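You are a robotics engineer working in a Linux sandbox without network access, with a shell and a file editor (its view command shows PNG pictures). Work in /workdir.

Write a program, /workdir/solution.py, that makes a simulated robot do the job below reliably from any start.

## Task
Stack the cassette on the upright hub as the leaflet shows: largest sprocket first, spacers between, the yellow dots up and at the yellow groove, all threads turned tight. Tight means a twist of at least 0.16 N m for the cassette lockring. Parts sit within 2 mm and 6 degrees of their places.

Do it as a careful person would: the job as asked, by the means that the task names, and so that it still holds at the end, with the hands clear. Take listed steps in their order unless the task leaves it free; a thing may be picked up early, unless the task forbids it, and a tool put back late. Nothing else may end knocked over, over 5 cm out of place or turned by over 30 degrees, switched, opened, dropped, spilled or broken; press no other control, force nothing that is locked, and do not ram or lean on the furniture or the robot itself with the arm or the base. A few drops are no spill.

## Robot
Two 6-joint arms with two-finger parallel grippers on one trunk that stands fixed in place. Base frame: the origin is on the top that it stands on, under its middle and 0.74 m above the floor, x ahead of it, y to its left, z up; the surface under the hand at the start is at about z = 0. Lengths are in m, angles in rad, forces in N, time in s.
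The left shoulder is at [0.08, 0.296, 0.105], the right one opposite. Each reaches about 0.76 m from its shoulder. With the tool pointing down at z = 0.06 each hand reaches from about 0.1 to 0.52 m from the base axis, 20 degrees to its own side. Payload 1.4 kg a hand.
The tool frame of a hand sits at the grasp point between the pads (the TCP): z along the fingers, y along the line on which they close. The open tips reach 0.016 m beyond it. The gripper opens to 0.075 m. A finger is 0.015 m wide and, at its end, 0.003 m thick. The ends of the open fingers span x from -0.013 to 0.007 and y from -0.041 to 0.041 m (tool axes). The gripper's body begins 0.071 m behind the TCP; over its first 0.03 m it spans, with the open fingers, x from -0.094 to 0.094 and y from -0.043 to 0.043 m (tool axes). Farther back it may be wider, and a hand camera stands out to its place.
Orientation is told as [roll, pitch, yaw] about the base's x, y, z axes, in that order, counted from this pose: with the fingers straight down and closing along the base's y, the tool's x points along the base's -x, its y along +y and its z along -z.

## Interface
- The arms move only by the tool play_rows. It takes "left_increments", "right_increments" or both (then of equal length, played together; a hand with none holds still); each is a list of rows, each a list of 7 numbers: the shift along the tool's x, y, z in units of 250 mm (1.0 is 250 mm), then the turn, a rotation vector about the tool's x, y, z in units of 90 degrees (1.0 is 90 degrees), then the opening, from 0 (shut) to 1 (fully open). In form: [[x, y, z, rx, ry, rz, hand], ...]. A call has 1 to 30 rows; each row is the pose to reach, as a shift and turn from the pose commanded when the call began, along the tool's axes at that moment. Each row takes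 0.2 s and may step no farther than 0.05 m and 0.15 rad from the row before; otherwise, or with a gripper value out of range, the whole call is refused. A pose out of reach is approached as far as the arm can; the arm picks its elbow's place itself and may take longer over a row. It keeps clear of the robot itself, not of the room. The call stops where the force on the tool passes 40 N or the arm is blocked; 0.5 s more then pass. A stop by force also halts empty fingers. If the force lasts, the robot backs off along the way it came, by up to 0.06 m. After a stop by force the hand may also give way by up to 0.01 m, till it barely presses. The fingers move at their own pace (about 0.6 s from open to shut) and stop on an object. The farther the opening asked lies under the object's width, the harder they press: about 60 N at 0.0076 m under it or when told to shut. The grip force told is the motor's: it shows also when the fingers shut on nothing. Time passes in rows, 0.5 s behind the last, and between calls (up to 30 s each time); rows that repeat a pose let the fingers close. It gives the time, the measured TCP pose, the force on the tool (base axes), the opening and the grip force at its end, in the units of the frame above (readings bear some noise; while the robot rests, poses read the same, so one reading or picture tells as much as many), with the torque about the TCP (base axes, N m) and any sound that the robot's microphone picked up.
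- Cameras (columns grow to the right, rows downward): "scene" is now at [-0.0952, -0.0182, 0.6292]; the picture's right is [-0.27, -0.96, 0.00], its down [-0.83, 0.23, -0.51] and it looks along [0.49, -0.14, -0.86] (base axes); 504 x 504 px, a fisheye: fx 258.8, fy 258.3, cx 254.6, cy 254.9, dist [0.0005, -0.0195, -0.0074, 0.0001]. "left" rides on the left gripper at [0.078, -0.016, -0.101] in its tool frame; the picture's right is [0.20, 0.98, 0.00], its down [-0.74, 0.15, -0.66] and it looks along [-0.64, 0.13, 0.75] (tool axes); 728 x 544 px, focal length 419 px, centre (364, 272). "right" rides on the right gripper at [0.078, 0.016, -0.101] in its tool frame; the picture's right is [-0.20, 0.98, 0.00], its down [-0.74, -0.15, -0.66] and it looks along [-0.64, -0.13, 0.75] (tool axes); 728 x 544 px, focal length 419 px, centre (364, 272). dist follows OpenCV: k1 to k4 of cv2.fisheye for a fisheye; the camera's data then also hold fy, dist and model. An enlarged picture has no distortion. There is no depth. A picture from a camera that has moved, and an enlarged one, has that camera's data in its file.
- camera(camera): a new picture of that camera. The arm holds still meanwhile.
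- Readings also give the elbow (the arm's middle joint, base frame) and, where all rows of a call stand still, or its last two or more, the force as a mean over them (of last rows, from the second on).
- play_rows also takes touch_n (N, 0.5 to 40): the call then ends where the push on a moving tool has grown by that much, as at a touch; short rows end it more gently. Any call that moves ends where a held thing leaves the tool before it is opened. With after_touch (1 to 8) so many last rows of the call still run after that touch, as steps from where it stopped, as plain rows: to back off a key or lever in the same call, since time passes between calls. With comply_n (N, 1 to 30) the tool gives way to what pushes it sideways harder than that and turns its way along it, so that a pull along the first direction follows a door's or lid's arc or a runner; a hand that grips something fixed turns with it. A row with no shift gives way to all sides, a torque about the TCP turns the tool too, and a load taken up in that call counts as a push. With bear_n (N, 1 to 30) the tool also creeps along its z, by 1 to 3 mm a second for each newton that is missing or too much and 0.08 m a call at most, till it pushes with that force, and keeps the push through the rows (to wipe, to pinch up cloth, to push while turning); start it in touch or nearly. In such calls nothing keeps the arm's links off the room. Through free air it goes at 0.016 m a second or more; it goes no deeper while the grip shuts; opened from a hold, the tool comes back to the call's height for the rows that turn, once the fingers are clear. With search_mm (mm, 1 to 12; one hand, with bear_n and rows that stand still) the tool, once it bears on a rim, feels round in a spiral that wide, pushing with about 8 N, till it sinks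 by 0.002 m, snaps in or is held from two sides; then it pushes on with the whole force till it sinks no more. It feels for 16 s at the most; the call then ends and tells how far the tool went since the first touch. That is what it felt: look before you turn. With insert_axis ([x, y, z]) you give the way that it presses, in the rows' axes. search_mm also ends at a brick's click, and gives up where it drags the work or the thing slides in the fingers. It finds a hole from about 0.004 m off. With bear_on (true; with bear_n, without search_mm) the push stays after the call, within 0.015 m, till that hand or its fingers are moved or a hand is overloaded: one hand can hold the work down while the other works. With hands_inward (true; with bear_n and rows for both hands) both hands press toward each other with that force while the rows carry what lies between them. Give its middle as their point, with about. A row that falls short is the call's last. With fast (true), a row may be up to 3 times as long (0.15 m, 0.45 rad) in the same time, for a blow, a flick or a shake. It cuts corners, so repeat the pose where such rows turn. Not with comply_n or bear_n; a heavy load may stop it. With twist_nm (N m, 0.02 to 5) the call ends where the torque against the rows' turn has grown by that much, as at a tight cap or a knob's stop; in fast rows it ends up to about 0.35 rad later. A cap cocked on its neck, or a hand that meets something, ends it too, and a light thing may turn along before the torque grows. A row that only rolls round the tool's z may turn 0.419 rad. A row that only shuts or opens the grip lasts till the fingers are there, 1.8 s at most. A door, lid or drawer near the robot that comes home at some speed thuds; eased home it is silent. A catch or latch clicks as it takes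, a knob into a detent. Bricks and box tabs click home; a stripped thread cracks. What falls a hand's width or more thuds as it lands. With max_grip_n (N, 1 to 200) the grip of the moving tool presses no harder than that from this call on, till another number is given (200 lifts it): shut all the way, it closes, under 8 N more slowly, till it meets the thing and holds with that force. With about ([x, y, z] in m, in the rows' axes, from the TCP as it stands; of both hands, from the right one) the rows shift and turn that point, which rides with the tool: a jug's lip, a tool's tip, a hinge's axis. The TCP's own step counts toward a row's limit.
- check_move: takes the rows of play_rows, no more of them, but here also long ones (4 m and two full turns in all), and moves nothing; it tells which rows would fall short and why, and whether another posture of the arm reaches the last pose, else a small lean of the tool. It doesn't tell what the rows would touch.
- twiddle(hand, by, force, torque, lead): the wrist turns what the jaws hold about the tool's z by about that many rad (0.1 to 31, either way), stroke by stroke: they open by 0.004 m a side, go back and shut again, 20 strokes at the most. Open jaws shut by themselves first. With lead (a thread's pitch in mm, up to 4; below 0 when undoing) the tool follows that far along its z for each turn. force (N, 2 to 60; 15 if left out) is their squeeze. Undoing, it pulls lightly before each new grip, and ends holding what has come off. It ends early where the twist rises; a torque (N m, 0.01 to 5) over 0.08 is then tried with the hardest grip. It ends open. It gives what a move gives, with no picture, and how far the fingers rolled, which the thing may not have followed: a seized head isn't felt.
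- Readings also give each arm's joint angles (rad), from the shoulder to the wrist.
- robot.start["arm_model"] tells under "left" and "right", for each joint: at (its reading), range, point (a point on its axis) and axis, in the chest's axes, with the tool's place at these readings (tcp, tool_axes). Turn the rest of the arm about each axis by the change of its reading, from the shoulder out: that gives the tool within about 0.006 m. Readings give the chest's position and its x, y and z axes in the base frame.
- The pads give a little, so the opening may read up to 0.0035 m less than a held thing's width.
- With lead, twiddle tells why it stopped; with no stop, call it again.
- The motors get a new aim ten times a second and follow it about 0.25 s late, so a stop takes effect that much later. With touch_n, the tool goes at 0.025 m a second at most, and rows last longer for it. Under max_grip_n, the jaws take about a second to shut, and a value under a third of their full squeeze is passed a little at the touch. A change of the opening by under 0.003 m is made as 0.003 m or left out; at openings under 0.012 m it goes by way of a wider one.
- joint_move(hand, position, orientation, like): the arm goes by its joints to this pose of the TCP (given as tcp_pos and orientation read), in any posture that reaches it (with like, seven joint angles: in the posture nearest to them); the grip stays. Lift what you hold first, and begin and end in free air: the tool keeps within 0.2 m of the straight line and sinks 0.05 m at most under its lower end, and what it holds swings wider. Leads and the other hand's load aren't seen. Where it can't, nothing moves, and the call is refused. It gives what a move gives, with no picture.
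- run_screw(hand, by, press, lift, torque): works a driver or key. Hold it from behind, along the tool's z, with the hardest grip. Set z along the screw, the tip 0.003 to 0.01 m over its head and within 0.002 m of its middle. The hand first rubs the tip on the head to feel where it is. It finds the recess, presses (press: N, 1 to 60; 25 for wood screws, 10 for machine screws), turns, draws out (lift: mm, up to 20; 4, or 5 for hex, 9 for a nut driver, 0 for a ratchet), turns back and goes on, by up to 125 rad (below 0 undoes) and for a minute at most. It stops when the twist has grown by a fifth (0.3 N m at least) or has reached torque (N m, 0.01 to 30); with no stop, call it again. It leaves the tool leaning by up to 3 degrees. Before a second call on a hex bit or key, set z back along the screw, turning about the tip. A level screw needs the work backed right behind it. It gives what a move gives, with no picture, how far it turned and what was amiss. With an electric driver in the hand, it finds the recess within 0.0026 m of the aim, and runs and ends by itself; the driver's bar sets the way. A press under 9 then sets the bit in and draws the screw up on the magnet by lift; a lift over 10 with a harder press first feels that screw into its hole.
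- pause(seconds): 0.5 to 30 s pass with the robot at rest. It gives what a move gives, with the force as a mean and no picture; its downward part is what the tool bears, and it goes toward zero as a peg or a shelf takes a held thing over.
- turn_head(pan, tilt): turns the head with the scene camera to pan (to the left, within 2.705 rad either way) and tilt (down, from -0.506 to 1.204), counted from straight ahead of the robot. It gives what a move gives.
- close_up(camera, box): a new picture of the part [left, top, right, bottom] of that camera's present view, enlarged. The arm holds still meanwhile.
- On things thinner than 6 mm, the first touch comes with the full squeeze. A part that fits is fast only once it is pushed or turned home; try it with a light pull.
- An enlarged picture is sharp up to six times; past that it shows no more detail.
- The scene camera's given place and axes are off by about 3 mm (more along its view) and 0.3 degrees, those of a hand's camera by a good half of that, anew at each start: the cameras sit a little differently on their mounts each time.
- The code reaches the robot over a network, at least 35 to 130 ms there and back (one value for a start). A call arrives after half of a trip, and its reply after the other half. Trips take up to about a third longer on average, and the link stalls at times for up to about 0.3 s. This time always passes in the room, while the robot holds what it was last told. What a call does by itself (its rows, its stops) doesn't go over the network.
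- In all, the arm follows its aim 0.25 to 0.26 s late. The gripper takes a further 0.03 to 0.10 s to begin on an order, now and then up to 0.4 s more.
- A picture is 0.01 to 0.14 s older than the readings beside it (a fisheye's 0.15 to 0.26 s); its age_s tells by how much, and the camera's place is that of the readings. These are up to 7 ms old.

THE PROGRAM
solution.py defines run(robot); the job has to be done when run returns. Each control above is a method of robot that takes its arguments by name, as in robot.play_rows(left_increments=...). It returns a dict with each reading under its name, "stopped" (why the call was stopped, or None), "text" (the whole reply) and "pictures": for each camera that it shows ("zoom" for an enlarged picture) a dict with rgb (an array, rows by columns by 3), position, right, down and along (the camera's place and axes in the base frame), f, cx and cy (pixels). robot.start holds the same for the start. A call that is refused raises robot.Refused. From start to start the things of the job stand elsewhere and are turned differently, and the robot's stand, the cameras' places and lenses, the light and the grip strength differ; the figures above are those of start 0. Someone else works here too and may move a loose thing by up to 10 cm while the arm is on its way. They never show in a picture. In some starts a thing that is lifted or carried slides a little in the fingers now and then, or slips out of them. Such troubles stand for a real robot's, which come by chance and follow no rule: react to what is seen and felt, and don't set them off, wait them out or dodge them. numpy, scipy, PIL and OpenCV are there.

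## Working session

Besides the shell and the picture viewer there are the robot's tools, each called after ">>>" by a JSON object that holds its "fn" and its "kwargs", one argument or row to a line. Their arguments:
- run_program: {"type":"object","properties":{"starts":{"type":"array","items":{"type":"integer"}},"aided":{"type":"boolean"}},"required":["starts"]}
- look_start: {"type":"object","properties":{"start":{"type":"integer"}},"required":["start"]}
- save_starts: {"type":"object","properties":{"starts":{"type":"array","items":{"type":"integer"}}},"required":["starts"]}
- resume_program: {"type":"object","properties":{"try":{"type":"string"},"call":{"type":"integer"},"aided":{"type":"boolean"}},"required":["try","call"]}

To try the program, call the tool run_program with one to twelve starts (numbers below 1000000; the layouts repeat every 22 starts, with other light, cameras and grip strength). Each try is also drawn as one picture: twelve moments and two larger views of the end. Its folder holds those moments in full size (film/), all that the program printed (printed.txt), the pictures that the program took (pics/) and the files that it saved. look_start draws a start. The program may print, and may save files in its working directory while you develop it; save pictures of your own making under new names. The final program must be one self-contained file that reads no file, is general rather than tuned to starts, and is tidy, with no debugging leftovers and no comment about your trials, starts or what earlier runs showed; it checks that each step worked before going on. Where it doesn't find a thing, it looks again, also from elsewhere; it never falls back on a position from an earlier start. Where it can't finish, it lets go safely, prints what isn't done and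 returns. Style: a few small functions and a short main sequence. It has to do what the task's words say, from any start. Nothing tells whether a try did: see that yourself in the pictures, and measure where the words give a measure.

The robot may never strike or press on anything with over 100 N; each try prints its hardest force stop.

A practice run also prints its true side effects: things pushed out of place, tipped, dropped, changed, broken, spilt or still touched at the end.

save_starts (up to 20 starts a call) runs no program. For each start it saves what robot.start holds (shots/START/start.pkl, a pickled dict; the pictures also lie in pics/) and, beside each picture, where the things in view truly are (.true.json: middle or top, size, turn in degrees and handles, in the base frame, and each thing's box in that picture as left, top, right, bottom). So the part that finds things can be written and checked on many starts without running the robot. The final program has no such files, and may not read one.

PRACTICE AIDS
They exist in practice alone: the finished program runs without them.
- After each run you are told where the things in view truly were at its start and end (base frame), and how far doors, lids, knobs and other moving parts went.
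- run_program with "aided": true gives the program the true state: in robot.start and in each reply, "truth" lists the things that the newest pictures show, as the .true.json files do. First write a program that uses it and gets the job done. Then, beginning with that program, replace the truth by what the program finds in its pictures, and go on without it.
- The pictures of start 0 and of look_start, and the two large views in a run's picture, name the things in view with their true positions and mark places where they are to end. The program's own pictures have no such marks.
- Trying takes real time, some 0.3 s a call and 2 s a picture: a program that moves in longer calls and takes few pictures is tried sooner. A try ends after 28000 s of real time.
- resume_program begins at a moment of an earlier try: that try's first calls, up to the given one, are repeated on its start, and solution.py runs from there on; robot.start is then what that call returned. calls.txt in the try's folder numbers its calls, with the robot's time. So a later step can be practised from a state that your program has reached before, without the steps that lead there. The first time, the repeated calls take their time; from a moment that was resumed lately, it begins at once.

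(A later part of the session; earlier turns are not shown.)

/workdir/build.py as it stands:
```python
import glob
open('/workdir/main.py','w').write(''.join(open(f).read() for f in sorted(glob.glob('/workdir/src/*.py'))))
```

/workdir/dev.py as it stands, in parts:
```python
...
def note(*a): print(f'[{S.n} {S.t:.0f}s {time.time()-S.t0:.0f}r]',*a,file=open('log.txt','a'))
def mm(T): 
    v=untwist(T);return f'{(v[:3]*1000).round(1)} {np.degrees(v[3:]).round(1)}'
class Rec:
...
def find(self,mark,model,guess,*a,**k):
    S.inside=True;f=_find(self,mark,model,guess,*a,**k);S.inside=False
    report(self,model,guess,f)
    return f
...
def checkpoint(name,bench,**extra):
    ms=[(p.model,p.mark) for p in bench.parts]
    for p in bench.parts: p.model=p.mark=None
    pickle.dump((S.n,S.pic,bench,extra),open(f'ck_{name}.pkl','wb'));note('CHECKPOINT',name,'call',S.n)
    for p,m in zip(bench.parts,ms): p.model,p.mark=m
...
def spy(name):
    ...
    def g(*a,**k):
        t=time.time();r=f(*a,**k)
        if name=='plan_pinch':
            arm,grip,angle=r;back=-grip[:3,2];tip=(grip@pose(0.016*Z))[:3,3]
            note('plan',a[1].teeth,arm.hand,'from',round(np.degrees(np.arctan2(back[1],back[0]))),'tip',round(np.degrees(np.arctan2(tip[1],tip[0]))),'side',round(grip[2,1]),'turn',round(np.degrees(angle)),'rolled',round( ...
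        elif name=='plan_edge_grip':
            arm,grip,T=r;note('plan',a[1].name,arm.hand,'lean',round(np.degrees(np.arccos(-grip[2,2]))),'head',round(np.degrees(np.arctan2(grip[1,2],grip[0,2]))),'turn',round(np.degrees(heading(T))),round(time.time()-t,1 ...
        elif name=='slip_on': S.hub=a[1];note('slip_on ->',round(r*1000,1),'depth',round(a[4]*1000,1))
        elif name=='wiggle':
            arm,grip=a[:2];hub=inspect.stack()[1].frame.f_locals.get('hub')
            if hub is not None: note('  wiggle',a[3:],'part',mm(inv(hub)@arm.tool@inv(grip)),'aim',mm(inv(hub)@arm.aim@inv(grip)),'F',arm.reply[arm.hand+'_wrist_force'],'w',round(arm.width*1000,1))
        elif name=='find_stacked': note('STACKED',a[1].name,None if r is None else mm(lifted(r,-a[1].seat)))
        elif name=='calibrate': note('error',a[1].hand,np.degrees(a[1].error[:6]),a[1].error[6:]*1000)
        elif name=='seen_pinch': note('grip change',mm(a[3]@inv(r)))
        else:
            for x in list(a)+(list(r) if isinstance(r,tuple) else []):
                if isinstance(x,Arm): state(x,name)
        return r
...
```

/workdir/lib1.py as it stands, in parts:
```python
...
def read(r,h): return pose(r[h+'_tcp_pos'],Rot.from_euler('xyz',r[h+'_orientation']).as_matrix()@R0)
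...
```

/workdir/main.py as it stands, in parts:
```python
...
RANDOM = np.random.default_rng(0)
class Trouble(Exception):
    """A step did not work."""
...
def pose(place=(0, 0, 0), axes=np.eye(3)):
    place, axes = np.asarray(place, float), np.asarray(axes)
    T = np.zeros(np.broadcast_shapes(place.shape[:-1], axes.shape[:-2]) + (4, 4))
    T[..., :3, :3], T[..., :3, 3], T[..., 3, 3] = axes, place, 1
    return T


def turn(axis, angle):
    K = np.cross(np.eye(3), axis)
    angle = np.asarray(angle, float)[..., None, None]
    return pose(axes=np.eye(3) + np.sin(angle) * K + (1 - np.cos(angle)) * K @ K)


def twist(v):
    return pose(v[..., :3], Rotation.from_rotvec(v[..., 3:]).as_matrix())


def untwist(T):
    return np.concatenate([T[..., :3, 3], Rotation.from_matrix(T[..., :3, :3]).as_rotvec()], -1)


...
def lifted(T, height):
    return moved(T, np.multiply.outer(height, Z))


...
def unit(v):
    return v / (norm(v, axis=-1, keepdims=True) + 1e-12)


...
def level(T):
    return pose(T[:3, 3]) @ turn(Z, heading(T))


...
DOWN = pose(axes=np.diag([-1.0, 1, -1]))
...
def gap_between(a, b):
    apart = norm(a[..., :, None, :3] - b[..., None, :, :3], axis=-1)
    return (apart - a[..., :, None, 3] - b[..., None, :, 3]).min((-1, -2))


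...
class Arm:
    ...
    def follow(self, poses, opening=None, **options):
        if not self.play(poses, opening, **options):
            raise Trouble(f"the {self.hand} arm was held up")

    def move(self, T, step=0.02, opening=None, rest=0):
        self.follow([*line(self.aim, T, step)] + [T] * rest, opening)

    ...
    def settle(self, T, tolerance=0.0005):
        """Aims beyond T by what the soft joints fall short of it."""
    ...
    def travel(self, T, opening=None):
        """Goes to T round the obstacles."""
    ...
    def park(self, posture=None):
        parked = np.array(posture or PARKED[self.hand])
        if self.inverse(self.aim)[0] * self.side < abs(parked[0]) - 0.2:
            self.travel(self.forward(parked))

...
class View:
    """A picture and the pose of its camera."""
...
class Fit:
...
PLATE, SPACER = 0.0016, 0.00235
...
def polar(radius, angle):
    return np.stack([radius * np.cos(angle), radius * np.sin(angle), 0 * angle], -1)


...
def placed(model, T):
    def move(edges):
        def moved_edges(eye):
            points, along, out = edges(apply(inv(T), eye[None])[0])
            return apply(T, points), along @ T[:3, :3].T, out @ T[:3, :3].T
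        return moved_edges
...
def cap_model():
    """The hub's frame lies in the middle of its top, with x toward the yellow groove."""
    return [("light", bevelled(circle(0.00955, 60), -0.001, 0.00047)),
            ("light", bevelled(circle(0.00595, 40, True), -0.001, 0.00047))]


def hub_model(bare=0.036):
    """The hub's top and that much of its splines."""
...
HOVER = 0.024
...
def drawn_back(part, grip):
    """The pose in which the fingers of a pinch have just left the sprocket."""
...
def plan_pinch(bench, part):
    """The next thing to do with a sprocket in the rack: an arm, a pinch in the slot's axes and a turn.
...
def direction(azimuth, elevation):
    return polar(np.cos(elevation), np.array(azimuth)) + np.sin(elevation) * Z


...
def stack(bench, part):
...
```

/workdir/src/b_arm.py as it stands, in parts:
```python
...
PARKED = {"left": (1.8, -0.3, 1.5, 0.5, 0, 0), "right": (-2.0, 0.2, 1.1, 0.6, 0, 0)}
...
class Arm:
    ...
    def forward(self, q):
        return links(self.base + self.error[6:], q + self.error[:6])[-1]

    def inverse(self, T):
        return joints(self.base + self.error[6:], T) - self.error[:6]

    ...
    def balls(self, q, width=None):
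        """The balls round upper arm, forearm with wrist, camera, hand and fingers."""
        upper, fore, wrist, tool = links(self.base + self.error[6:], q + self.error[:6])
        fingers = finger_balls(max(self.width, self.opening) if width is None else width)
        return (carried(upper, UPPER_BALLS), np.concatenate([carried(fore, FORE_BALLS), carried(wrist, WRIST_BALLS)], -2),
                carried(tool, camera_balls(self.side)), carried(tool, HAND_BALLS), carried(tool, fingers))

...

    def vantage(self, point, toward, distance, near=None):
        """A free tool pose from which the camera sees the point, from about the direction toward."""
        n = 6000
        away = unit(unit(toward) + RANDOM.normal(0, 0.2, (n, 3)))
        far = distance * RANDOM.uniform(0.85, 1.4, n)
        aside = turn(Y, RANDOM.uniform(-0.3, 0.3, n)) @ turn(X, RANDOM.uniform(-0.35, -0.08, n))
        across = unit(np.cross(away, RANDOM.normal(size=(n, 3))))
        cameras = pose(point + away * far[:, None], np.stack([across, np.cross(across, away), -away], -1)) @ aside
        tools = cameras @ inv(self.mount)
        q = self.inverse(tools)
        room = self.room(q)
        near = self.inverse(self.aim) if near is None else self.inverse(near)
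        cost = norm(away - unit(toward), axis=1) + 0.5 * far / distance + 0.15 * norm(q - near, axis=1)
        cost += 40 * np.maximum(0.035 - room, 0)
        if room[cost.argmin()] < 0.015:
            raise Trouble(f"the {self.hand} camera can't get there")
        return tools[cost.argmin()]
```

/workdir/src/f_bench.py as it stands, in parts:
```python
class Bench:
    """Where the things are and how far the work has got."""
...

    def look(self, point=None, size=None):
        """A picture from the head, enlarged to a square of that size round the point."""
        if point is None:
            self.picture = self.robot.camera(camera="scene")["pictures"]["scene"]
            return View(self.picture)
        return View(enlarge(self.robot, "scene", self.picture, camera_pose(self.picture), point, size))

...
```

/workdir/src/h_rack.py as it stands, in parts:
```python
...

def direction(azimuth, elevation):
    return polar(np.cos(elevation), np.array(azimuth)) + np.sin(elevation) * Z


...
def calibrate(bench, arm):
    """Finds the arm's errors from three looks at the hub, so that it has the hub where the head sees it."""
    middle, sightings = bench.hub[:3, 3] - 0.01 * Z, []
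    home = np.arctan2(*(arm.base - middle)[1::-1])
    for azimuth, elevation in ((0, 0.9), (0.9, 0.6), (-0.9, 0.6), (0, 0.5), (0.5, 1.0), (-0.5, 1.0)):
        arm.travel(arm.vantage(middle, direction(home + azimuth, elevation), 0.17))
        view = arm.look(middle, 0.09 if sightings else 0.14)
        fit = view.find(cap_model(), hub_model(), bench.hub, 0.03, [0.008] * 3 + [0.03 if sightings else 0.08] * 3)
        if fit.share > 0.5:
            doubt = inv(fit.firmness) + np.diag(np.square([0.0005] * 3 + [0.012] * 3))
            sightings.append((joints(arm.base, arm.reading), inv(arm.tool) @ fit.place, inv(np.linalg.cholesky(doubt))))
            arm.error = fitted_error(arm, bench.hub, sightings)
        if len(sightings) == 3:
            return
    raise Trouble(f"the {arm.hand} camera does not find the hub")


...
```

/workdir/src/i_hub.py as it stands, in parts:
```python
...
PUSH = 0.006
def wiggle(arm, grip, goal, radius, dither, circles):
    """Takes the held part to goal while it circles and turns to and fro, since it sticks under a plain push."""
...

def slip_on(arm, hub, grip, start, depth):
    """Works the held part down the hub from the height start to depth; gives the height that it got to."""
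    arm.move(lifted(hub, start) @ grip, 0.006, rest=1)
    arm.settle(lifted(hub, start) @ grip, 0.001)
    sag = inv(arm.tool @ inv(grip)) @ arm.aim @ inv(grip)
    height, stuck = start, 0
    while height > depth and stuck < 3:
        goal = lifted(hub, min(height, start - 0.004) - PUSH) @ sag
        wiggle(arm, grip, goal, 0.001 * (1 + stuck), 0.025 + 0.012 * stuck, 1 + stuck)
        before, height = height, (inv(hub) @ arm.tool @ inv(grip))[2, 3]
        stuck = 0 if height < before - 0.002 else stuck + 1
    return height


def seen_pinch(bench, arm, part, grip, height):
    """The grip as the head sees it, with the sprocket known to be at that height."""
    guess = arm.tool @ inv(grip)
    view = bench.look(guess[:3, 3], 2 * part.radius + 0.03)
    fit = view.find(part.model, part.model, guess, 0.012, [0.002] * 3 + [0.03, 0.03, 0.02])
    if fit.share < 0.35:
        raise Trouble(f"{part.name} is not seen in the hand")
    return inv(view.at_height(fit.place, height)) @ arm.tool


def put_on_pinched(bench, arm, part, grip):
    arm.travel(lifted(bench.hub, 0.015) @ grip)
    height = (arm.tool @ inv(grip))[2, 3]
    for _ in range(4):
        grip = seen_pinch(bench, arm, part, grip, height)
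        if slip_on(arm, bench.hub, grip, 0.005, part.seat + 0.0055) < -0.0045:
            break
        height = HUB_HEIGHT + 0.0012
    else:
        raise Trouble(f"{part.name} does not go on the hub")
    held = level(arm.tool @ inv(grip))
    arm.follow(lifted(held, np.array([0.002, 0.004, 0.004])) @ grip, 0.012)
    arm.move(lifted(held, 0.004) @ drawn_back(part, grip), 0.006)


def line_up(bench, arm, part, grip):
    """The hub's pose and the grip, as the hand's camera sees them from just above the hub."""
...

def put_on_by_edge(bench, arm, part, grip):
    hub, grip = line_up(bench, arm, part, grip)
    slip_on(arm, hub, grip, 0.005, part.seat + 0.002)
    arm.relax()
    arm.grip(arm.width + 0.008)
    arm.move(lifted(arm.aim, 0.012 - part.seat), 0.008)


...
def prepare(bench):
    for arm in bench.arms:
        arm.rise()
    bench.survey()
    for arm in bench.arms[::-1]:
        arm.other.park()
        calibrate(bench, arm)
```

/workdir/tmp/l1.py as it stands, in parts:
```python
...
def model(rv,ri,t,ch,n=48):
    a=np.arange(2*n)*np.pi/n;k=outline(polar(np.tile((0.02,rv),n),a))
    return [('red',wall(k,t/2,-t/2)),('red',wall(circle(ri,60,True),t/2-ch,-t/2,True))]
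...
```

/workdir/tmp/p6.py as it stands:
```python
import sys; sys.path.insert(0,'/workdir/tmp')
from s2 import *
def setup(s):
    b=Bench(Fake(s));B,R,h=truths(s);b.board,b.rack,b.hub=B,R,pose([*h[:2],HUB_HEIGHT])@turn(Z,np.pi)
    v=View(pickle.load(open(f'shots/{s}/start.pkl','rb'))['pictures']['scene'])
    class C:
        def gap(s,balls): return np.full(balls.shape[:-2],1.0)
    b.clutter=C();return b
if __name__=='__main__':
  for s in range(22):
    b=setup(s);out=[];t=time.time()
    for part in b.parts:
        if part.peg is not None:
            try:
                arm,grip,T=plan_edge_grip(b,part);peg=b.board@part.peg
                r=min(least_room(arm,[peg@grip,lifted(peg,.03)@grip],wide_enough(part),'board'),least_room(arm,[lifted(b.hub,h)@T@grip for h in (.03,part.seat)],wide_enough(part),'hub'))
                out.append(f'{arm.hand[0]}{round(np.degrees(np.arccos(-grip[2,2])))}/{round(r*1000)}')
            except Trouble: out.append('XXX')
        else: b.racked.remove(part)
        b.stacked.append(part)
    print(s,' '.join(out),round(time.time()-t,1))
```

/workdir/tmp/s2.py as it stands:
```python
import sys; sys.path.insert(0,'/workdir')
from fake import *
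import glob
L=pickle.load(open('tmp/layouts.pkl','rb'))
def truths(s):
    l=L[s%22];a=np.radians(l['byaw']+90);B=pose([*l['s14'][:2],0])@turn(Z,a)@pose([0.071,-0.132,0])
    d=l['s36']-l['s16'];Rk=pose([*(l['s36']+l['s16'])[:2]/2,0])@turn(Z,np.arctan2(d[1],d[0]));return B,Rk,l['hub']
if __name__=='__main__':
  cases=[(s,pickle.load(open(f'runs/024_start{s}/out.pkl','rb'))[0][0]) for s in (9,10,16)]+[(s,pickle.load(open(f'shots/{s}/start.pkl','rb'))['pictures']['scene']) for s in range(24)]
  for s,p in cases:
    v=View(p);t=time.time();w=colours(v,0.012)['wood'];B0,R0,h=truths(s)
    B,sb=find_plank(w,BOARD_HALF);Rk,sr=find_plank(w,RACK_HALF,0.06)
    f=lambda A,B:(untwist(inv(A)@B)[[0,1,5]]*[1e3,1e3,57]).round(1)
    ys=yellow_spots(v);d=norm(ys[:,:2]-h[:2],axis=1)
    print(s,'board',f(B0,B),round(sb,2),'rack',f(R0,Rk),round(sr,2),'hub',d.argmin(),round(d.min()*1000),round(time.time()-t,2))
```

```bash
cd /workdir; python3 - <<'E'
import re
p='src/b_arm.py';s=open(p).read()
old=s[s.index('    def vantage('):]
new='''    def vantage(self, point, toward, distance, near=None, beside=None):
        """A free tool pose from which the camera sees the point, from about the direction toward.

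        beside are the other arm's joint angles to come: it is to be neither in the way nor in the view."""
        n = 8000
        away = unit(unit(toward) + RANDOM.normal(0, 0.2 if beside is None else 0.4, (n, 3)))
        far = distance * RANDOM.uniform(0.85, 1.6, n)
        aside = turn(Y, RANDOM.uniform(-0.3, 0.3, n)) @ turn(X, RANDOM.uniform(-0.35, -0.08, n))
        across = unit(np.cross(away, RANDOM.normal(size=(n, 3))))
        cameras = pose(point + away * far[:, None], np.stack([across, np.cross(across, away), -away], -1)) @ aside
        tools = cameras @ inv(self.mount)
        q = self.inverse(tools)
        room = self.room(q)
        near = self.inverse(self.aim) if near is None else self.inverse(near)
        cost = norm(away - unit(toward), axis=1) + 0.5 * far / distance + 0.15 * norm(q - near, axis=1)
        if beside is not None:
            free, other = room > 0.015, np.concatenate(self.other.balls(beside, 0.0)[:-1])
            sight = np.c_[point + np.multiply.outer(away[free] * far[free, None], np.arange(1, 9) / 8).swapaxes(1, 2),
                          np.zeros((free.sum(), 8, 1))]
            cost[free] += 30 * np.maximum(0.06 - gap_between(sight, other), 0)
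            room[free] = np.minimum(room[free], gap_between(np.concatenate(self.balls(q[free]), -2), other) - 0.04)
        cost += 40 * np.maximum(0.035 - room, 0)
        if room[cost.argmin()] < 0.015:
            raise Trouble(f"the {self.hand} camera can't get there")
        return tools[cost.argmin()]
'''
s=s.replace(old,new);open(p,'w').write(s)
E
python3 build.py; cat > tmp/p7.py <<'E'
import sys; sys.path.insert(0,'/workdir/tmp')
from p6 import *
for s in range(22):
    b=setup(s);out=[];t=time.time()
    for a in b.arms: a.told=a.forward(np.array(PARKED[a.hand]));a.reply=dict(a.reply);T=a.told@DOWN;a.reply[a.hand+'_tcp_pos']=T[:3,3];a.reply[a.hand+'_orientation']=Rotation.from_matrix(T[:3,:3]).as_euler('xyz')
    for part in b.parts:
        if part.peg is None:
            n=0
            while True:
                arm,grip,angle=plan_pinch(b,part)
                if not angle: break
                part.rolled+=angle;n+=1
            b.racked.remove(part);g=turn(Z,-part.rolled)@grip
            if part.teeth in(36,24,16):
                w=arm.other;top=b.hub[:3,3];home=np.arctan2(*(w.base-top)[1::-1])
                try:
                    T=w.vantage(top,direction(home,1.0),0.25,beside=arm.inverse(lifted(b.hub,.015)@g));c=(T@w.mount)[:3,3]-top
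                    out.append(f'{arm.hand[0]}{n} d{norm(c):.2f} el{np.degrees(np.arcsin(unit(c)[2])):.0f} az{np.degrees(np.arctan2(c[1],c[0])):.0f}')
                except Trouble: out.append('XXX')
        b.stacked.append(part)
    print(s,b.hub[:2,3].round(2),' | '.join(out),round(time.time()-t,1))
E
python3 tmp/p7.py
```

```text
0 [0.31 0.06] l0 d0.25 el59 az-130 | l0 d0.22 el56 az-120 | l0 d0.23 el57 az-121 2.3
1 [ 0.31 -0.18] r1 d0.22 el55 az115 | l1 d0.21 el59 az-152 | l1 d0.24 el65 az-155 3.7
2 [0.31 0.02] r2 d0.22 el56 az135 | l0 d0.21 el55 az-131 | l0 d0.21 el57 az-124 2.6
3 [ 0.26 -0.04] l0 d0.21 el55 az-117 | l0 d0.21 el55 az-124 | l0 d0.23 el56 az-127 2.5
4 [ 0.32 -0.19] r2 d0.21 el61 az121 | XXX | l0 d0.26 el60 az180 2.7
5 [ 0.31 -0.08] l1 d0.24 el58 az-142 | l0 d0.21 el53 az-138 | l0 d0.24 el59 az-135 2.4
6 [ 0.31 -0.08] l0 d0.31 el61 az-134 | l0 d0.25 el59 az-142 | l0 d0.22 el57 az-137 2.7
7 [ 0.32 -0.18] l1 d0.24 el61 az176 | l0 d0.32 el65 az-169 | l0 d0.31 el65 az168 2.8
8 [ 0.32 -0.09] l1 d0.24 el56 az-139 | l0 d0.22 el60 az-140 | l0 d0.21 el53 az-142 2.5
9 [0.32 0.12] r8 d0.21 el59 az150 | l0 d0.23 el53 az-124 | l0 d0.23 el57 az-125 3.8
10 [ 0.32 -0.19] r1 d0.22 el56 az113 | l0 d0.22 el63 az168 | l0 d0.32 el66 az-152 2.6
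11 [ 0.26 -0.03] r2 d0.22 el55 az126 | l0 d0.21 el53 az-128 | l0 d0.21 el59 az-131 3.3
12 [ 0.31 -0.08] l0 d0.32 el62 az-140 | l0 d0.22 el54 az-136 | l0 d0.23 el54 az-136 2.2
13 [ 0.32 -0.09] r1 d0.23 el59 az122 | l0 d0.22 el57 az-144 | l0 d0.24 el55 az-138 2.3
14 [ 0.31 -0.08] l1 d0.22 el59 az-141 | l0 d0.22 el60 az-136 | l0 d0.22 el58 az-139 2.4
15 [ 0.27 -0.03] r2 d0.24 el57 az117 | r1 d0.21 el61 az125 | l1 d0.22 el59 az-133 4.4
16 [ 0.27 -0.37] r0 d0.24 el49 az106 | l3 d0.21 el55 az157 | l2 d0.25 el28 az176 3.5
17 [0.31 0.02] l0 d0.24 el54 az-118 | l0 d0.22 el54 az-123 | l0 d0.21 el56 az-131 2.6
18 [ 0.31 -0.19] r1 d0.26 el59 az117 | l1 d0.28 el42 az-122 | l1 d0.31 el64 az-166 3.2
19 [ 0.32 -0.08] l1 d0.22 el58 az-139 | l0 d0.25 el57 az-139 | l0 d0.21 el62 az-142 2.3
20 [0.32 0.01] l0 d0.23 el61 az-115 | l0 d0.24 el60 az-129 | l0 d0.22 el57 az-135 2.5
21 [ 0.32 -0.09] l0 d0.32 el63 az-126 | l0 d0.25 el54 az-140 | r0 d0.22 el53 az115 2.4
```

```bash
cd /workdir; python3 - <<'E'
p='src/f_bench.py';s=open(p).read()
s=s.replace('''    def look(self, point=None, size=None):
        """A picture from the head''','''    def hub_model(self):
        """What shows of the hub, with the topmost sprocket on it."""
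        top = [part for part in self.stacked if part.teeth][-1:]
        rims = [placed(part.model[:1], pose(part.seat * Z))[0] for part in top]
        return hub_model(-self.stacked[-1].seat - SPACER / 2 if top else 0.036) + rims

    def look(self, point=None, size=None):
        """A picture from the head''')
open(p,'w').write(s)

p='src/h_rack.py';s=open(p).read()
s=s.replace('''def direction(azimuth, elevation):
    return polar(np.cos(elevation), np.array(azimuth)) + np.sin(elevation) * Z
''','''def direction(arm, point, aside, elevation):
    """From the point up toward the arm's shoulder, turned aside by that angle."""
    x, y, _ = arm.base - point
    return polar(np.cos(elevation), np.arctan2(y, x) + aside) + np.sin(elevation) * Z
''')
s=s.replace('''    home = np.arctan2(*(arm.base - middle)[1::-1])
    for azimuth, elevation in''','''    for aside, elevation in''').replace("direction(home + azimuth, elevation)","direction(arm, middle, aside, elevation)")
open(p,'w').write(s)

p='src/i_hub.py';s=open(p).read()
a=s.index('def slip_on');b=s.index('def put_on_by_edge')
s=s[:a]+'''def slip_on(arm, hub, grip, start, depth):
    """Works the held part down the hub from the height start to depth; gives the height that it got to."""
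    arm.move(lifted(hub, start) @ grip, 0.006, rest=1)
    arm.settle(lifted(hub, start) @ grip, 0.001)
    sag = inv(arm.tool @ inv(grip)) @ arm.aim @ inv(grip)
    height, stuck = start, 0
    while height > depth and stuck < (3 if height > min(depth + 0.006, -0.004) else 1):
        goal = lifted(hub, min(height, start - 0.004) - PUSH) @ sag
        wiggle(arm, grip, goal, 0.001 * (1 + stuck), 0.025 + 0.012 * stuck, 1 + stuck)
        before, height = height, (inv(hub) @ arm.tool @ inv(grip))[2, 3]
        stuck = 0 if height < before - 0.002 else stuck + 1
    return height


def find_hub_again(bench, view, reach):
    fit = view.find(cap_model(), bench.hub_model(), bench.hub, reach, [0.004] * 3 + [0.02] * 3)
    if fit.share < 0.35:
        raise Trouble("the hub is not seen")
    return fit.place


def watchers(bench, arm, goal):
    """Ways to look at the hub while the arm is at goal: from the head and, if it finds a place, from the idle hand."""
    idle, top = arm.other, bench.hub[:3, 3]
    try:
        idle.travel(idle.vantage(top, direction(idle, top, 0, 1.0), 0.25, beside=arm.inverse(goal)))
        error = bench.hub @ inv(find_hub_again(bench, idle.look(top - 0.02 * Z, 0.17), 0.015))
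    except Trouble:
        idle.park()
        return [bench.look]

    def look(point, size):
        view = idle.look(point, size)
        return View(view.picture, error @ view.place)
    return [bench.look, look]


def seen_pinch(arm, part, grip, looks):
    """The grip as the watchers see it; each of them is in doubt about the distance."""
    guess = arm.tool @ inv(grip)
    firmness, pull = np.diag(np.array([0.01, 0.01, 0.003, 0.1, 0.1, 0.1]) ** -2), np.zeros(6)
    for look in looks:
        view = look(guess[:3, 3], 2 * part.radius + 0.05)
        fit = view.find(part.model, part.model, guess, 0.012, [0.003] * 3 + [0.05, 0.05, 0.03])
        if fit.share > 0.4:
            depth = np.r_[0.01 * (inv(guess) @ view.place)[:3, 3], 0, 0, 0]
            weight = inv(inv(fit.firmness) + np.outer(depth, depth) + np.diag(np.repeat([0.0003, 0.005], 3) ** 2))
            firmness, pull = firmness + weight, pull + weight @ untwist(inv(guess) @ fit.place)
    if not pull.any():
        raise Trouble(f"{part.name} is not seen in the hand")
    return inv(guess @ twist(np.linalg.solve(firmness, pull))) @ arm.tool


def put_on_pinched(bench, arm, part, grip):
    looks = watchers(bench, arm, lifted(bench.hub, 0.015) @ grip)
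    arm.travel(lifted(bench.hub, 0.015) @ grip)
    for _ in range(4):
        grip = seen_pinch(arm, part, grip, looks)
        if slip_on(arm, bench.hub, grip, 0.005, part.seat + 0.005) < -0.0045:
            break
    else:
        raise Trouble(f"{part.name} does not go on the hub")
    held = level(arm.tool @ inv(grip))
    arm.follow(lifted(held, np.array([0.002, 0.004, 0.004])) @ grip, 0.012)
    arm.move(lifted(held, 0.004) @ drawn_back(part, grip), 0.006)
    arm.other.park()


def line_up(bench, arm, part, grip):
    """The hub's pose and the grip, as the hand's camera sees them from just above the hub."""
    arm.travel(lifted(bench.hub, HOVER + max(part.seat, 0) * 3) @ grip)
    view = arm.look(bench.hub[:3, 3] + 0.008 * Z, 0.11)
    held = view.find(part.mark, part.model, arm.tool @ inv(grip), 0.005, [0.002] * 3 + [0.04, 0.04, 0.06])
    if held.share < 0.35:
        raise Trouble(f"{part.name} is not seen in the hand")
    return find_hub_again(bench, view, 0.012), inv(held.place) @ arm.tool


'''+s[b:]
s=s.replace("slip_on(arm, hub, grip, 0.005, part.seat + 0.002)","slip_on(arm, hub, grip, 0.005, part.seat + 0.001)")
open(p,'w').write(s)

p='dev.py';s=open(p).read()
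s=s.replace("note('grip change',mm(a[3]@inv(r)))","note('grip change',mm(a[2]@inv(r)))")
open(p,'w').write(s)
E
python3 build.py; cat > solution.py <<'E'
import sys; sys.path.insert(0,'/workdir')
from dev import *
import resource
def run(robot):
    robot=Rec(robot)
    bench=Bench(robot);prepare(bench)
    try:
        for i,part in enumerate(bench.parts[:-1]):
            checkpoint(str(i),bench)
            r=stack(bench,part)
            if r is None or abs(r[2,3]-part.seat)>0.004: break
    except Trouble as e: note('TROUBLE',e);print(e)
    checkpoint('end',bench)
    note('mem',resource.getrusage(0).ru_maxrss//1024,'cpu',time.process_time())
E
python3 -c "import solution"; df -h /workdir | tail -1; du -sh runs
```

```text
/dev/vda        252G  2.4G   79G   3% /
898M	runs
```

>>> {"fn": "run_program", "kwargs": {
  "starts": [0,16,1,2,7,9]
}}

```text
start 0: the program ran to its end; ended at 233 s after 104 calls; force stops 0; side effects: cs cog is still touched; picture: runs/032_start0/film.png
truly, at the start (base frame, m): thirty six tooth sprocket middle [0.486, 0.287, 0.086], turned 95.0 degrees; thirty two tooth sprocket middle [0.448, 0.283, 0.078], turned 95.0 degrees; sprocket spacer middle [0.42, -0.158, 0.027], turned -95.0 degrees; twenty eight tooth sprocket middle [0.41, 0.28, 0.07], turned 95.0 degrees; sprocket spacer middle [0.414, -0.229, 0.027], turned -95.0 degrees; twenty four tooth sprocket middle [0.372, 0.277, 0.062], turned 95.0 degrees; sprocket spacer middle [0.408, -0.301, 0.027], turned -95.0 degrees; twenty one tooth sprocket middle [0.333, 0.274, 0.056], turned 95.0 degrees; sprocket spacer middle [0.402, -0.373, 0.027], turned -95.0 degrees; eighteen tooth sprocket middle [0.295, 0.27, 0.05], turned 95.0 degrees; sixteen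 tooth sprocket middle [0.257, 0.267, 0.046], turned 95.0 degrees; fourteen tooth sprocket middle [0.273, -0.086, 0.025], turned -95.0 degrees; sprocket spacer middle [0.341, -0.26, 0.027], turned -95.0 degrees; twelve tooth sprocket middle [0.266, -0.175, 0.025], turned -95.0 degrees; sprocket spacer middle [0.335, -0.331, 0.027], turned -95.0 degrees; eleven tooth sprocket middle [0.259, -0.26, 0.026], turned -95.0 degrees
truly, at the end (base frame, m): thirty six tooth sprocket middle [0.31, 0.065, 0.126], turned -90.0 degrees; thirty two tooth sprocket middle [0.439, 0.282, 0.098], turned 95.0 degrees; twenty eight tooth sprocket middle [0.41, 0.28, 0.07], turned 95.0 degrees; twenty four tooth sprocket middle [0.372, 0.277, 0.062], turned 95.0 degrees; twenty one tooth sprocket middle [0.333, 0.274, 0.057], turned 95.0 degrees; eighteen tooth sprocket middle [0.295, 0.27, 0.051], turned 95.0 degrees; sprocket spacer middle [0.31, 0.065, 0.128], turned -69.0 degrees; sixteen tooth sprocket middle [0.257, 0.267, 0.047], turned 95.0 degrees; fourteen tooth sprocket middle [0.273, -0.086, 0.025], turned -95.0 degrees; twelve tooth sprocket middle [0.266, -0.175, 0.025], turned -95.0 degrees; eleven tooth sprocket middle [0.259, -0.26, 0.026], turned -95.0 degrees; sprocket board middle [0.371, 0.277, 0.014], turned -85.0 degrees; amber reflector middle [0.35, 0.473, 0.039], turned -90.0 degrees; red pedal body middle [0.425, 0.525, 0.06], turned -90.0 degrees; bronze sleeve middle [0.35, 0.525, 0.053], turned -90.0 degrees; dust cap middle [0.285, 0.495, 0.022], turned -90.0 degrees
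the left arm finds no free way

start 16: the program ran to its end; ended at 98 s after 39 calls; force stops 0; side effects: cs cog is still touched; picture: runs/032_start16/film.png
truly, at the start (base frame, m): thirty six tooth sprocket middle [0.382, -0.173, 0.086], turned 102.0 degrees; thirty two tooth sprocket middle [0.345, -0.181, 0.078], turned 102.0 degrees; twenty eight tooth sprocket middle [0.307, -0.189, 0.07], turned 102.0 degrees; twenty four tooth sprocket middle [0.27, -0.197, 0.062], turned 102.0 degrees; twenty one tooth sprocket middle [0.232, -0.206, 0.056], turned 102.0 degrees; eighteen tooth sprocket middle [0.195, -0.214, 0.05], turned 102.0 degrees; sixteen tooth sprocket middle [0.158, -0.222, 0.046], turned 102.0 degrees; fourteen tooth sprocket middle [0.129, -0.539, 0.025], turned -115.0 degrees; twelve tooth sprocket middle [0.091, -0.621, 0.025], turned -115.0 degrees; cassette lockring middle [0.02, -0.775, 0.025], turned -115.0 degrees; pedal leaflet middle [0.549, 0.275, 0.133], turned -90.0 degrees; sprocket board middle [0.269, -0.197, 0.014], turned -78.0 degrees; red pedal body middle [0.375, 0.525, 0.06], turned -90.0 degrees; amber reflector middle [0.3, 0.077, 0.039], turned -90.0 degrees; left pedal board middle [0.28, 0.525, 0.021], turned -90.0 degrees; red pedal body middle [0.375, 0.025, 0.06], turned -90.0 degrees
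truly, at the end (base frame, m): thirty six tooth sprocket middle [0.263, -0.436, 0.172], turned -90.0 degrees; sprocket spacer middle [0.272, -0.592, 0.027], turned -115.0 degrees; thirty two tooth sprocket middle [0.345, -0.181, 0.078], turned 102.0 degrees; sprocket spacer middle [0.241, -0.657, 0.027], turned -115.0 degrees; twenty eight tooth sprocket middle [0.307, -0.189, 0.07], turned 102.0 degrees; twenty four tooth sprocket middle [0.27, -0.197, 0.062], turned 102.0 degrees; twenty one tooth sprocket middle [0.232, -0.206, 0.057], turned 102.0 degrees; eighteen tooth sprocket middle [0.195, -0.214, 0.051], turned 102.0 degrees; sprocket spacer middle [0.193, -0.595, 0.027], turned -115.0 degrees; sixteen tooth sprocket middle [0.158, -0.222, 0.047], turned 102.0 degrees; eleven tooth sprocket middle [0.055, -0.698, 0.026], turned -115.0 degrees; cassette lockring middle [0.02, -0.775, 0.025], turned -115.0 degrees; spacer board middle [0.139, -0.689, 0.015], turned -115.0 degrees; cassette leaflet middle [0.491, -0.65, 0.133], turned -105.0 degrees; sprocket board middle [0.269, -0.197, 0.014], turned -78.0 degrees
the 36 tooth sprocket is not seen in the hand

start 1: the program ran to its end; ended at 389 s after 165 calls; force stops 0; side effects: none; picture: runs/032_start1/film.png
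truly, at the start (base frame, m): thirty six tooth sprocket middle [0.319, -0.04, 0.086], turned 94.0 degrees; thirty two tooth sprocket middle [0.281, -0.043, 0.078], turned 94.0 degrees; twenty eight tooth sprocket middle [0.243, -0.046, 0.07], turned 94.0 degrees; sprocket spacer middle [0.35, -0.448, 0.027], turned -81.0 degrees; twenty four tooth sprocket middle [0.204, -0.049, 0.062], turned 94.0 degrees; twenty one tooth sprocket middle [0.166, -0.052, 0.056], turned 94.0 degrees; sprocket spacer middle [0.372, -0.59, 0.027], turned -81.0 degrees; eighteen tooth sprocket middle [0.128, -0.055, 0.05], turned 94.0 degrees; sixteen tooth sprocket middle [0.09, -0.058, 0.046], turned 94.0 degrees; sprocket spacer middle [0.276, -0.423, 0.027], turned -81.0 degrees; fourteen tooth sprocket middle [0.18, -0.34, 0.025], turned -81.0 degrees; sprocket spacer middle [0.286, -0.494, 0.027], turned -81.0 degrees; twelve tooth sprocket middle [0.194, -0.429, 0.025], turned -81.0 degrees; sprocket spacer middle [0.297, -0.565, 0.027], turned -81.0 degrees; eleven tooth sprocket middle [0.206, -0.513, 0.026], turned -81.0 degrees; cassette lockring middle [0.219, -0.597, 0.025], turned -81.0 degrees
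truly, at the end (base frame, m): thirty six tooth sprocket middle [0.31, -0.185, 0.126], turned -90.0 degrees; sprocket spacer middle [0.329, -0.306, 0.027], turned -81.0 degrees; thirty two tooth sprocket middle [0.31, -0.185, 0.13], turned -90.0 degrees; twenty eight tooth sprocket middle [0.243, -0.046, 0.07], turned 94.0 degrees; twenty four tooth sprocket middle [0.204, -0.049, 0.062], turned 94.0 degrees; twenty one tooth sprocket middle [0.166, -0.052, 0.057], turned 94.0 degrees; eighteen tooth sprocket middle [0.128, -0.055, 0.051], turned 94.0 degrees; sixteen tooth sprocket middle [0.09, -0.058, 0.047], turned 94.0 degrees; sprocket spacer middle [0.324, -0.177, 0.15], turned -37.0 degrees; fourteen tooth sprocket middle [0.18, -0.34, 0.025], turned -81.0 degrees; twelve tooth sprocket middle [0.194, -0.429, 0.025], turned -81.0 degrees; eleven tooth sprocket middle [0.206, -0.513, 0.026], turned -81.0 degrees; cassette lockring middle [0.219, -0.597, 0.025], turned -81.0 degrees

start 2: the program ran to its end; ended at 92 s after 38 calls; force stops 0; side effects: cs cog is still touched; picture: runs/032_start2/film.png
truly, at the start (base frame, m): thirty six tooth sprocket middle [0.444, 0.132, 0.086], turned 73.0 degrees; sprocket spacer middle [0.383, -0.167, 0.027], turned -100.0 degrees; thirty two tooth sprocket middle [0.407, 0.143, 0.078], turned 73.0 degrees; sprocket spacer middle [0.371, -0.238, 0.027], turned -100.0 degrees; twenty eight tooth sprocket middle [0.371, 0.154, 0.07], turned 73.0 degrees; sprocket spacer middle [0.359, -0.309, 0.027], turned -100.0 degrees; twenty four tooth sprocket middle [0.334, 0.165, 0.062], turned 73.0 degrees; sprocket spacer middle [0.346, -0.38, 0.027], turned -100.0 degrees; twenty one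 tooth sprocket middle [0.297, 0.177, 0.056], turned 73.0 degrees; sprocket spacer middle [0.334, -0.451, 0.027], turned -100.0 degrees; eighteen tooth sprocket middle [0.261, 0.188, 0.05], turned 73.0 degrees; sixteen tooth sprocket middle [0.224, 0.199, 0.046], turned 73.0 degrees; fourteen tooth sprocket middle [0.232, -0.153, 0.025], turned -100.0 degrees; twelve tooth sprocket middle [0.216, -0.241, 0.025], turned -100.0 degrees; eleven tooth sprocket middle [0.202, -0.325, 0.026], turned -100.0 degrees; amber reflector middle [0.35, 0.423, 0.039], turned -90.0 degrees
truly, at the end (base frame, m): thirty six tooth sprocket middle [0.433, 0.134, 0.106], turned 73.0 degrees; sprocket spacer middle [0.383, -0.167, 0.027], turned -100.0 degrees; thirty two tooth sprocket middle [0.407, 0.143, 0.078], turned 73.0 degrees; sprocket spacer middle [0.371, -0.238, 0.027], turned -100.0 degrees; twenty eight tooth sprocket middle [0.371, 0.154, 0.07], turned 73.0 degrees; twenty four tooth sprocket middle [0.334, 0.165, 0.062], turned 73.0 degrees; twenty one tooth sprocket middle [0.297, 0.177, 0.057], turned 73.0 degrees; eighteen tooth sprocket middle [0.261, 0.188, 0.051], turned 73.0 degrees; sixteen tooth sprocket middle [0.224, 0.199, 0.047], turned 73.0 degrees; fourteen tooth sprocket middle [0.232, -0.153, 0.025], turned -100.0 degrees; twelve tooth sprocket middle [0.216, -0.241, 0.025], turned -100.0 degrees; eleven tooth sprocket middle [0.202, -0.325, 0.026], turned -100.0 degrees; sprocket board middle [0.333, 0.166, 0.014], turned -107.0 degrees; amber reflector middle [0.35, 0.423, 0.039], turned -90.0 degrees; red pedal body middle [0.425, 0.475, 0.06], turned -90.0 degrees; right pedal board middle [0.33, 0.475, 0.021], turned -90.0 degrees
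the left arm finds no free way

start 7: the program ran to its end; ended at 122 s after 59 calls; force stops 0; side effects: cs cog is still touched; picture: runs/032_start7/film.png
truly, at the start (base frame, m): thirty six tooth sprocket middle [0.424, 0.043, 0.086], turned 102.0 degrees; sprocket spacer middle [0.34, -0.311, 0.027], turned -91.0 degrees; thirty two tooth sprocket middle [0.387, 0.035, 0.078], turned 102.0 degrees; sprocket spacer middle [0.339, -0.383, 0.027], turned -91.0 degrees; twenty eight tooth sprocket middle [0.349, 0.027, 0.07], turned 102.0 degrees; sprocket spacer middle [0.338, -0.455, 0.027], turned -91.0 degrees; twenty four tooth sprocket middle [0.312, 0.019, 0.062], turned 102.0 degrees; twenty one tooth sprocket middle [0.274, 0.011, 0.056], turned 102.0 degrees; eighteen tooth sprocket middle [0.237, 0.003, 0.05], turned 102.0 degrees; sixteen tooth sprocket middle [0.2, -0.005, 0.046], turned 102.0 degrees; fourteen tooth sprocket middle [0.188, -0.321, 0.025], turned -91.0 degrees; eleven tooth sprocket middle [0.186, -0.496, 0.026], turned -91.0 degrees; cassette lockring middle [0.184, -0.581, 0.025], turned -91.0 degrees; red pedal body middle [0.425, 0.275, 0.06], turned -90.0 degrees; bronze sleeve middle [0.35, 0.275, 0.053], turned -90.0 degrees; amber reflector middle [0.35, 0.327, 0.039], turned -90.0 degrees
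truly, at the end (base frame, m): thirty six tooth sprocket middle [0.309, -0.186, 0.164], turned -90.0 degrees; thirty two tooth sprocket middle [0.387, 0.035, 0.078], turned 102.0 degrees; twenty eight tooth sprocket middle [0.349, 0.027, 0.07], turned 102.0 degrees; twenty four tooth sprocket middle [0.312, 0.019, 0.062], turned 102.0 degrees; twenty one tooth sprocket middle [0.274, 0.01, 0.057], turned 102.0 degrees; eighteen tooth sprocket middle [0.237, 0.002, 0.051], turned 102.0 degrees; fourteen tooth sprocket middle [0.188, -0.321, 0.025], turned -91.0 degrees; twelve tooth sprocket middle [0.187, -0.411, 0.025], turned -91.0 degrees; eleven tooth sprocket middle [0.186, -0.496, 0.026], turned -91.0 degrees; cassette lockring middle [0.184, -0.581, 0.025], turned -91.0 degrees; sprocket board middle [0.311, 0.018, 0.014], turned -78.0 degrees; spacer board middle [0.258, -0.454, 0.015], turned -91.0 degrees; cassette leaflet middle [0.584, -0.243, 0.133], turned -94.0 degrees; amber reflector middle [0.35, 0.223, 0.039], turned -90.0 degrees
the left hand touches something

start 9: the program ran to its end; ended at 74 s after 28 calls; force stops 0; side effects: none; picture: runs/032_start9/film.png
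truly, at the start (base frame, m): thirty six tooth sprocket middle [0.506, 0.307, 0.086], turned 90.0 degrees; thirty two tooth sprocket middle [0.467, 0.307, 0.078], turned 90.0 degrees; twenty eight tooth sprocket middle [0.429, 0.307, 0.07], turned 90.0 degrees; sprocket spacer middle [0.354, -0.199, 0.027], turned -91.0 degrees; twenty four tooth sprocket middle [0.391, 0.307, 0.062], turned 90.0 degrees; sprocket spacer middle [0.352, -0.271, 0.027], turned -91.0 degrees; twenty one tooth sprocket middle [0.352, 0.308, 0.056], turned 90.0 degrees; sprocket spacer middle [0.351, -0.343, 0.027], turned -91.0 degrees; eighteen tooth sprocket middle [0.314, 0.308, 0.05], turned 90.0 degrees; sixteen tooth sprocket middle [0.276, 0.308, 0.046], turned 90.0 degrees; fourteen tooth sprocket middle [0.206, -0.063, 0.025], turned -91.0 degrees; twelve tooth sprocket middle [0.203, -0.153, 0.025], turned -91.0 degrees; eleven tooth sprocket middle [0.201, -0.238, 0.026], turned -91.0 degrees; cassette lockring middle [0.199, -0.323, 0.025], turned -91.0 degrees; sprocket board middle [0.39, 0.308, 0.014], turned -90.0 degrees; spacer board middle [0.274, -0.197, 0.015], turned -91.0 degrees
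truly, at the end (base frame, m): thirty six tooth sprocket middle [0.506, 0.307, 0.086], turned 90.0 degrees; thirty two tooth sprocket middle [0.467, 0.307, 0.078], turned 90.0 degrees; twenty eight tooth sprocket middle [0.429, 0.307, 0.07], turned 90.0 degrees; twenty four tooth sprocket middle [0.391, 0.307, 0.062], turned 90.0 degrees; twenty one tooth sprocket middle [0.352, 0.308, 0.056], turned 90.0 degrees; eighteen tooth sprocket middle [0.314, 0.308, 0.05], turned 90.0 degrees; sprocket spacer middle [0.287, -0.089, 0.027], turned -91.0 degrees; sixteen tooth sprocket middle [0.276, 0.308, 0.046], turned 90.0 degrees; sprocket spacer middle [0.285, -0.161, 0.027], turned -91.0 degrees; fourteen tooth sprocket middle [0.206, -0.063, 0.025], turned -91.0 degrees; twelve tooth sprocket middle [0.203, -0.153, 0.025], turned -91.0 degrees; eleven tooth sprocket middle [0.201, -0.238, 0.026], turned -91.0 degrees; cassette lockring middle [0.199, -0.323, 0.025], turned -91.0 degrees; sprocket board middle [0.39, 0.308, 0.014], turned -90.0 degrees; red pedal body middle [0.425, 0.575, 0.06], turned -90.0 degrees; right pedal board middle [0.33, 0.575, 0.021], turned -90.0 degrees
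the left arm finds no free way
```

```bash
cd /workdir; for r in runs/032*; do echo == $r; grep -h "STACKED\|TROUBLE\|mem\|!!" $r/log.txt | cut -c1-120; done
```

```text
== runs/032_start0
[61 152s 128r] STACKED the 36 tooth sprocket [-0.1  0.3 -0.1] [0.1 0.  0.1]
[89 207s 167r] STACKED spacer 1 [ 0.  -0.1  1.6] [-2.1  1.5 -0. ]
[104 233s 189r] TROUBLE the left arm finds no free way
[104 233s 189r] mem 447 cpu 17.470987395
== runs/032_start1
[72 176s 164r] STACKED the 36 tooth sprocket [0.1 0.2 0.4] [ 0.1  0.2 -0.2]
[96 226s 203r] STACKED spacer 1 [-0.  -0.   0.8] [0.6 0.1 0. ]
[140 337s 296r] STACKED the 32 tooth sprocket [0.1 0.1 0.1] [0.2 0.8 0.1]
[165 389s 350r] STACKED spacer 2 None
[165 389s 350r] mem 414 cpu 21.881896469
== runs/032_start16
[39 98s 99r] TROUBLE the 36 tooth sprocket is not seen in the hand
[39 98s 99r] mem 401 cpu 9.15499092
== runs/032_start2
[38 92s 96r] TROUBLE the left arm finds no free way
[38 92s 96r] mem 442 cpu 10.323024381
== runs/032_start7
[59 122s 123r] TROUBLE the left hand touches something
[59 122s 123r] mem 415 cpu 10.95416983
== runs/032_start9
[28 74s 62r] TROUBLE the left arm finds no free way
[28 74s 62r] mem 454 cpu 8.844718994
```

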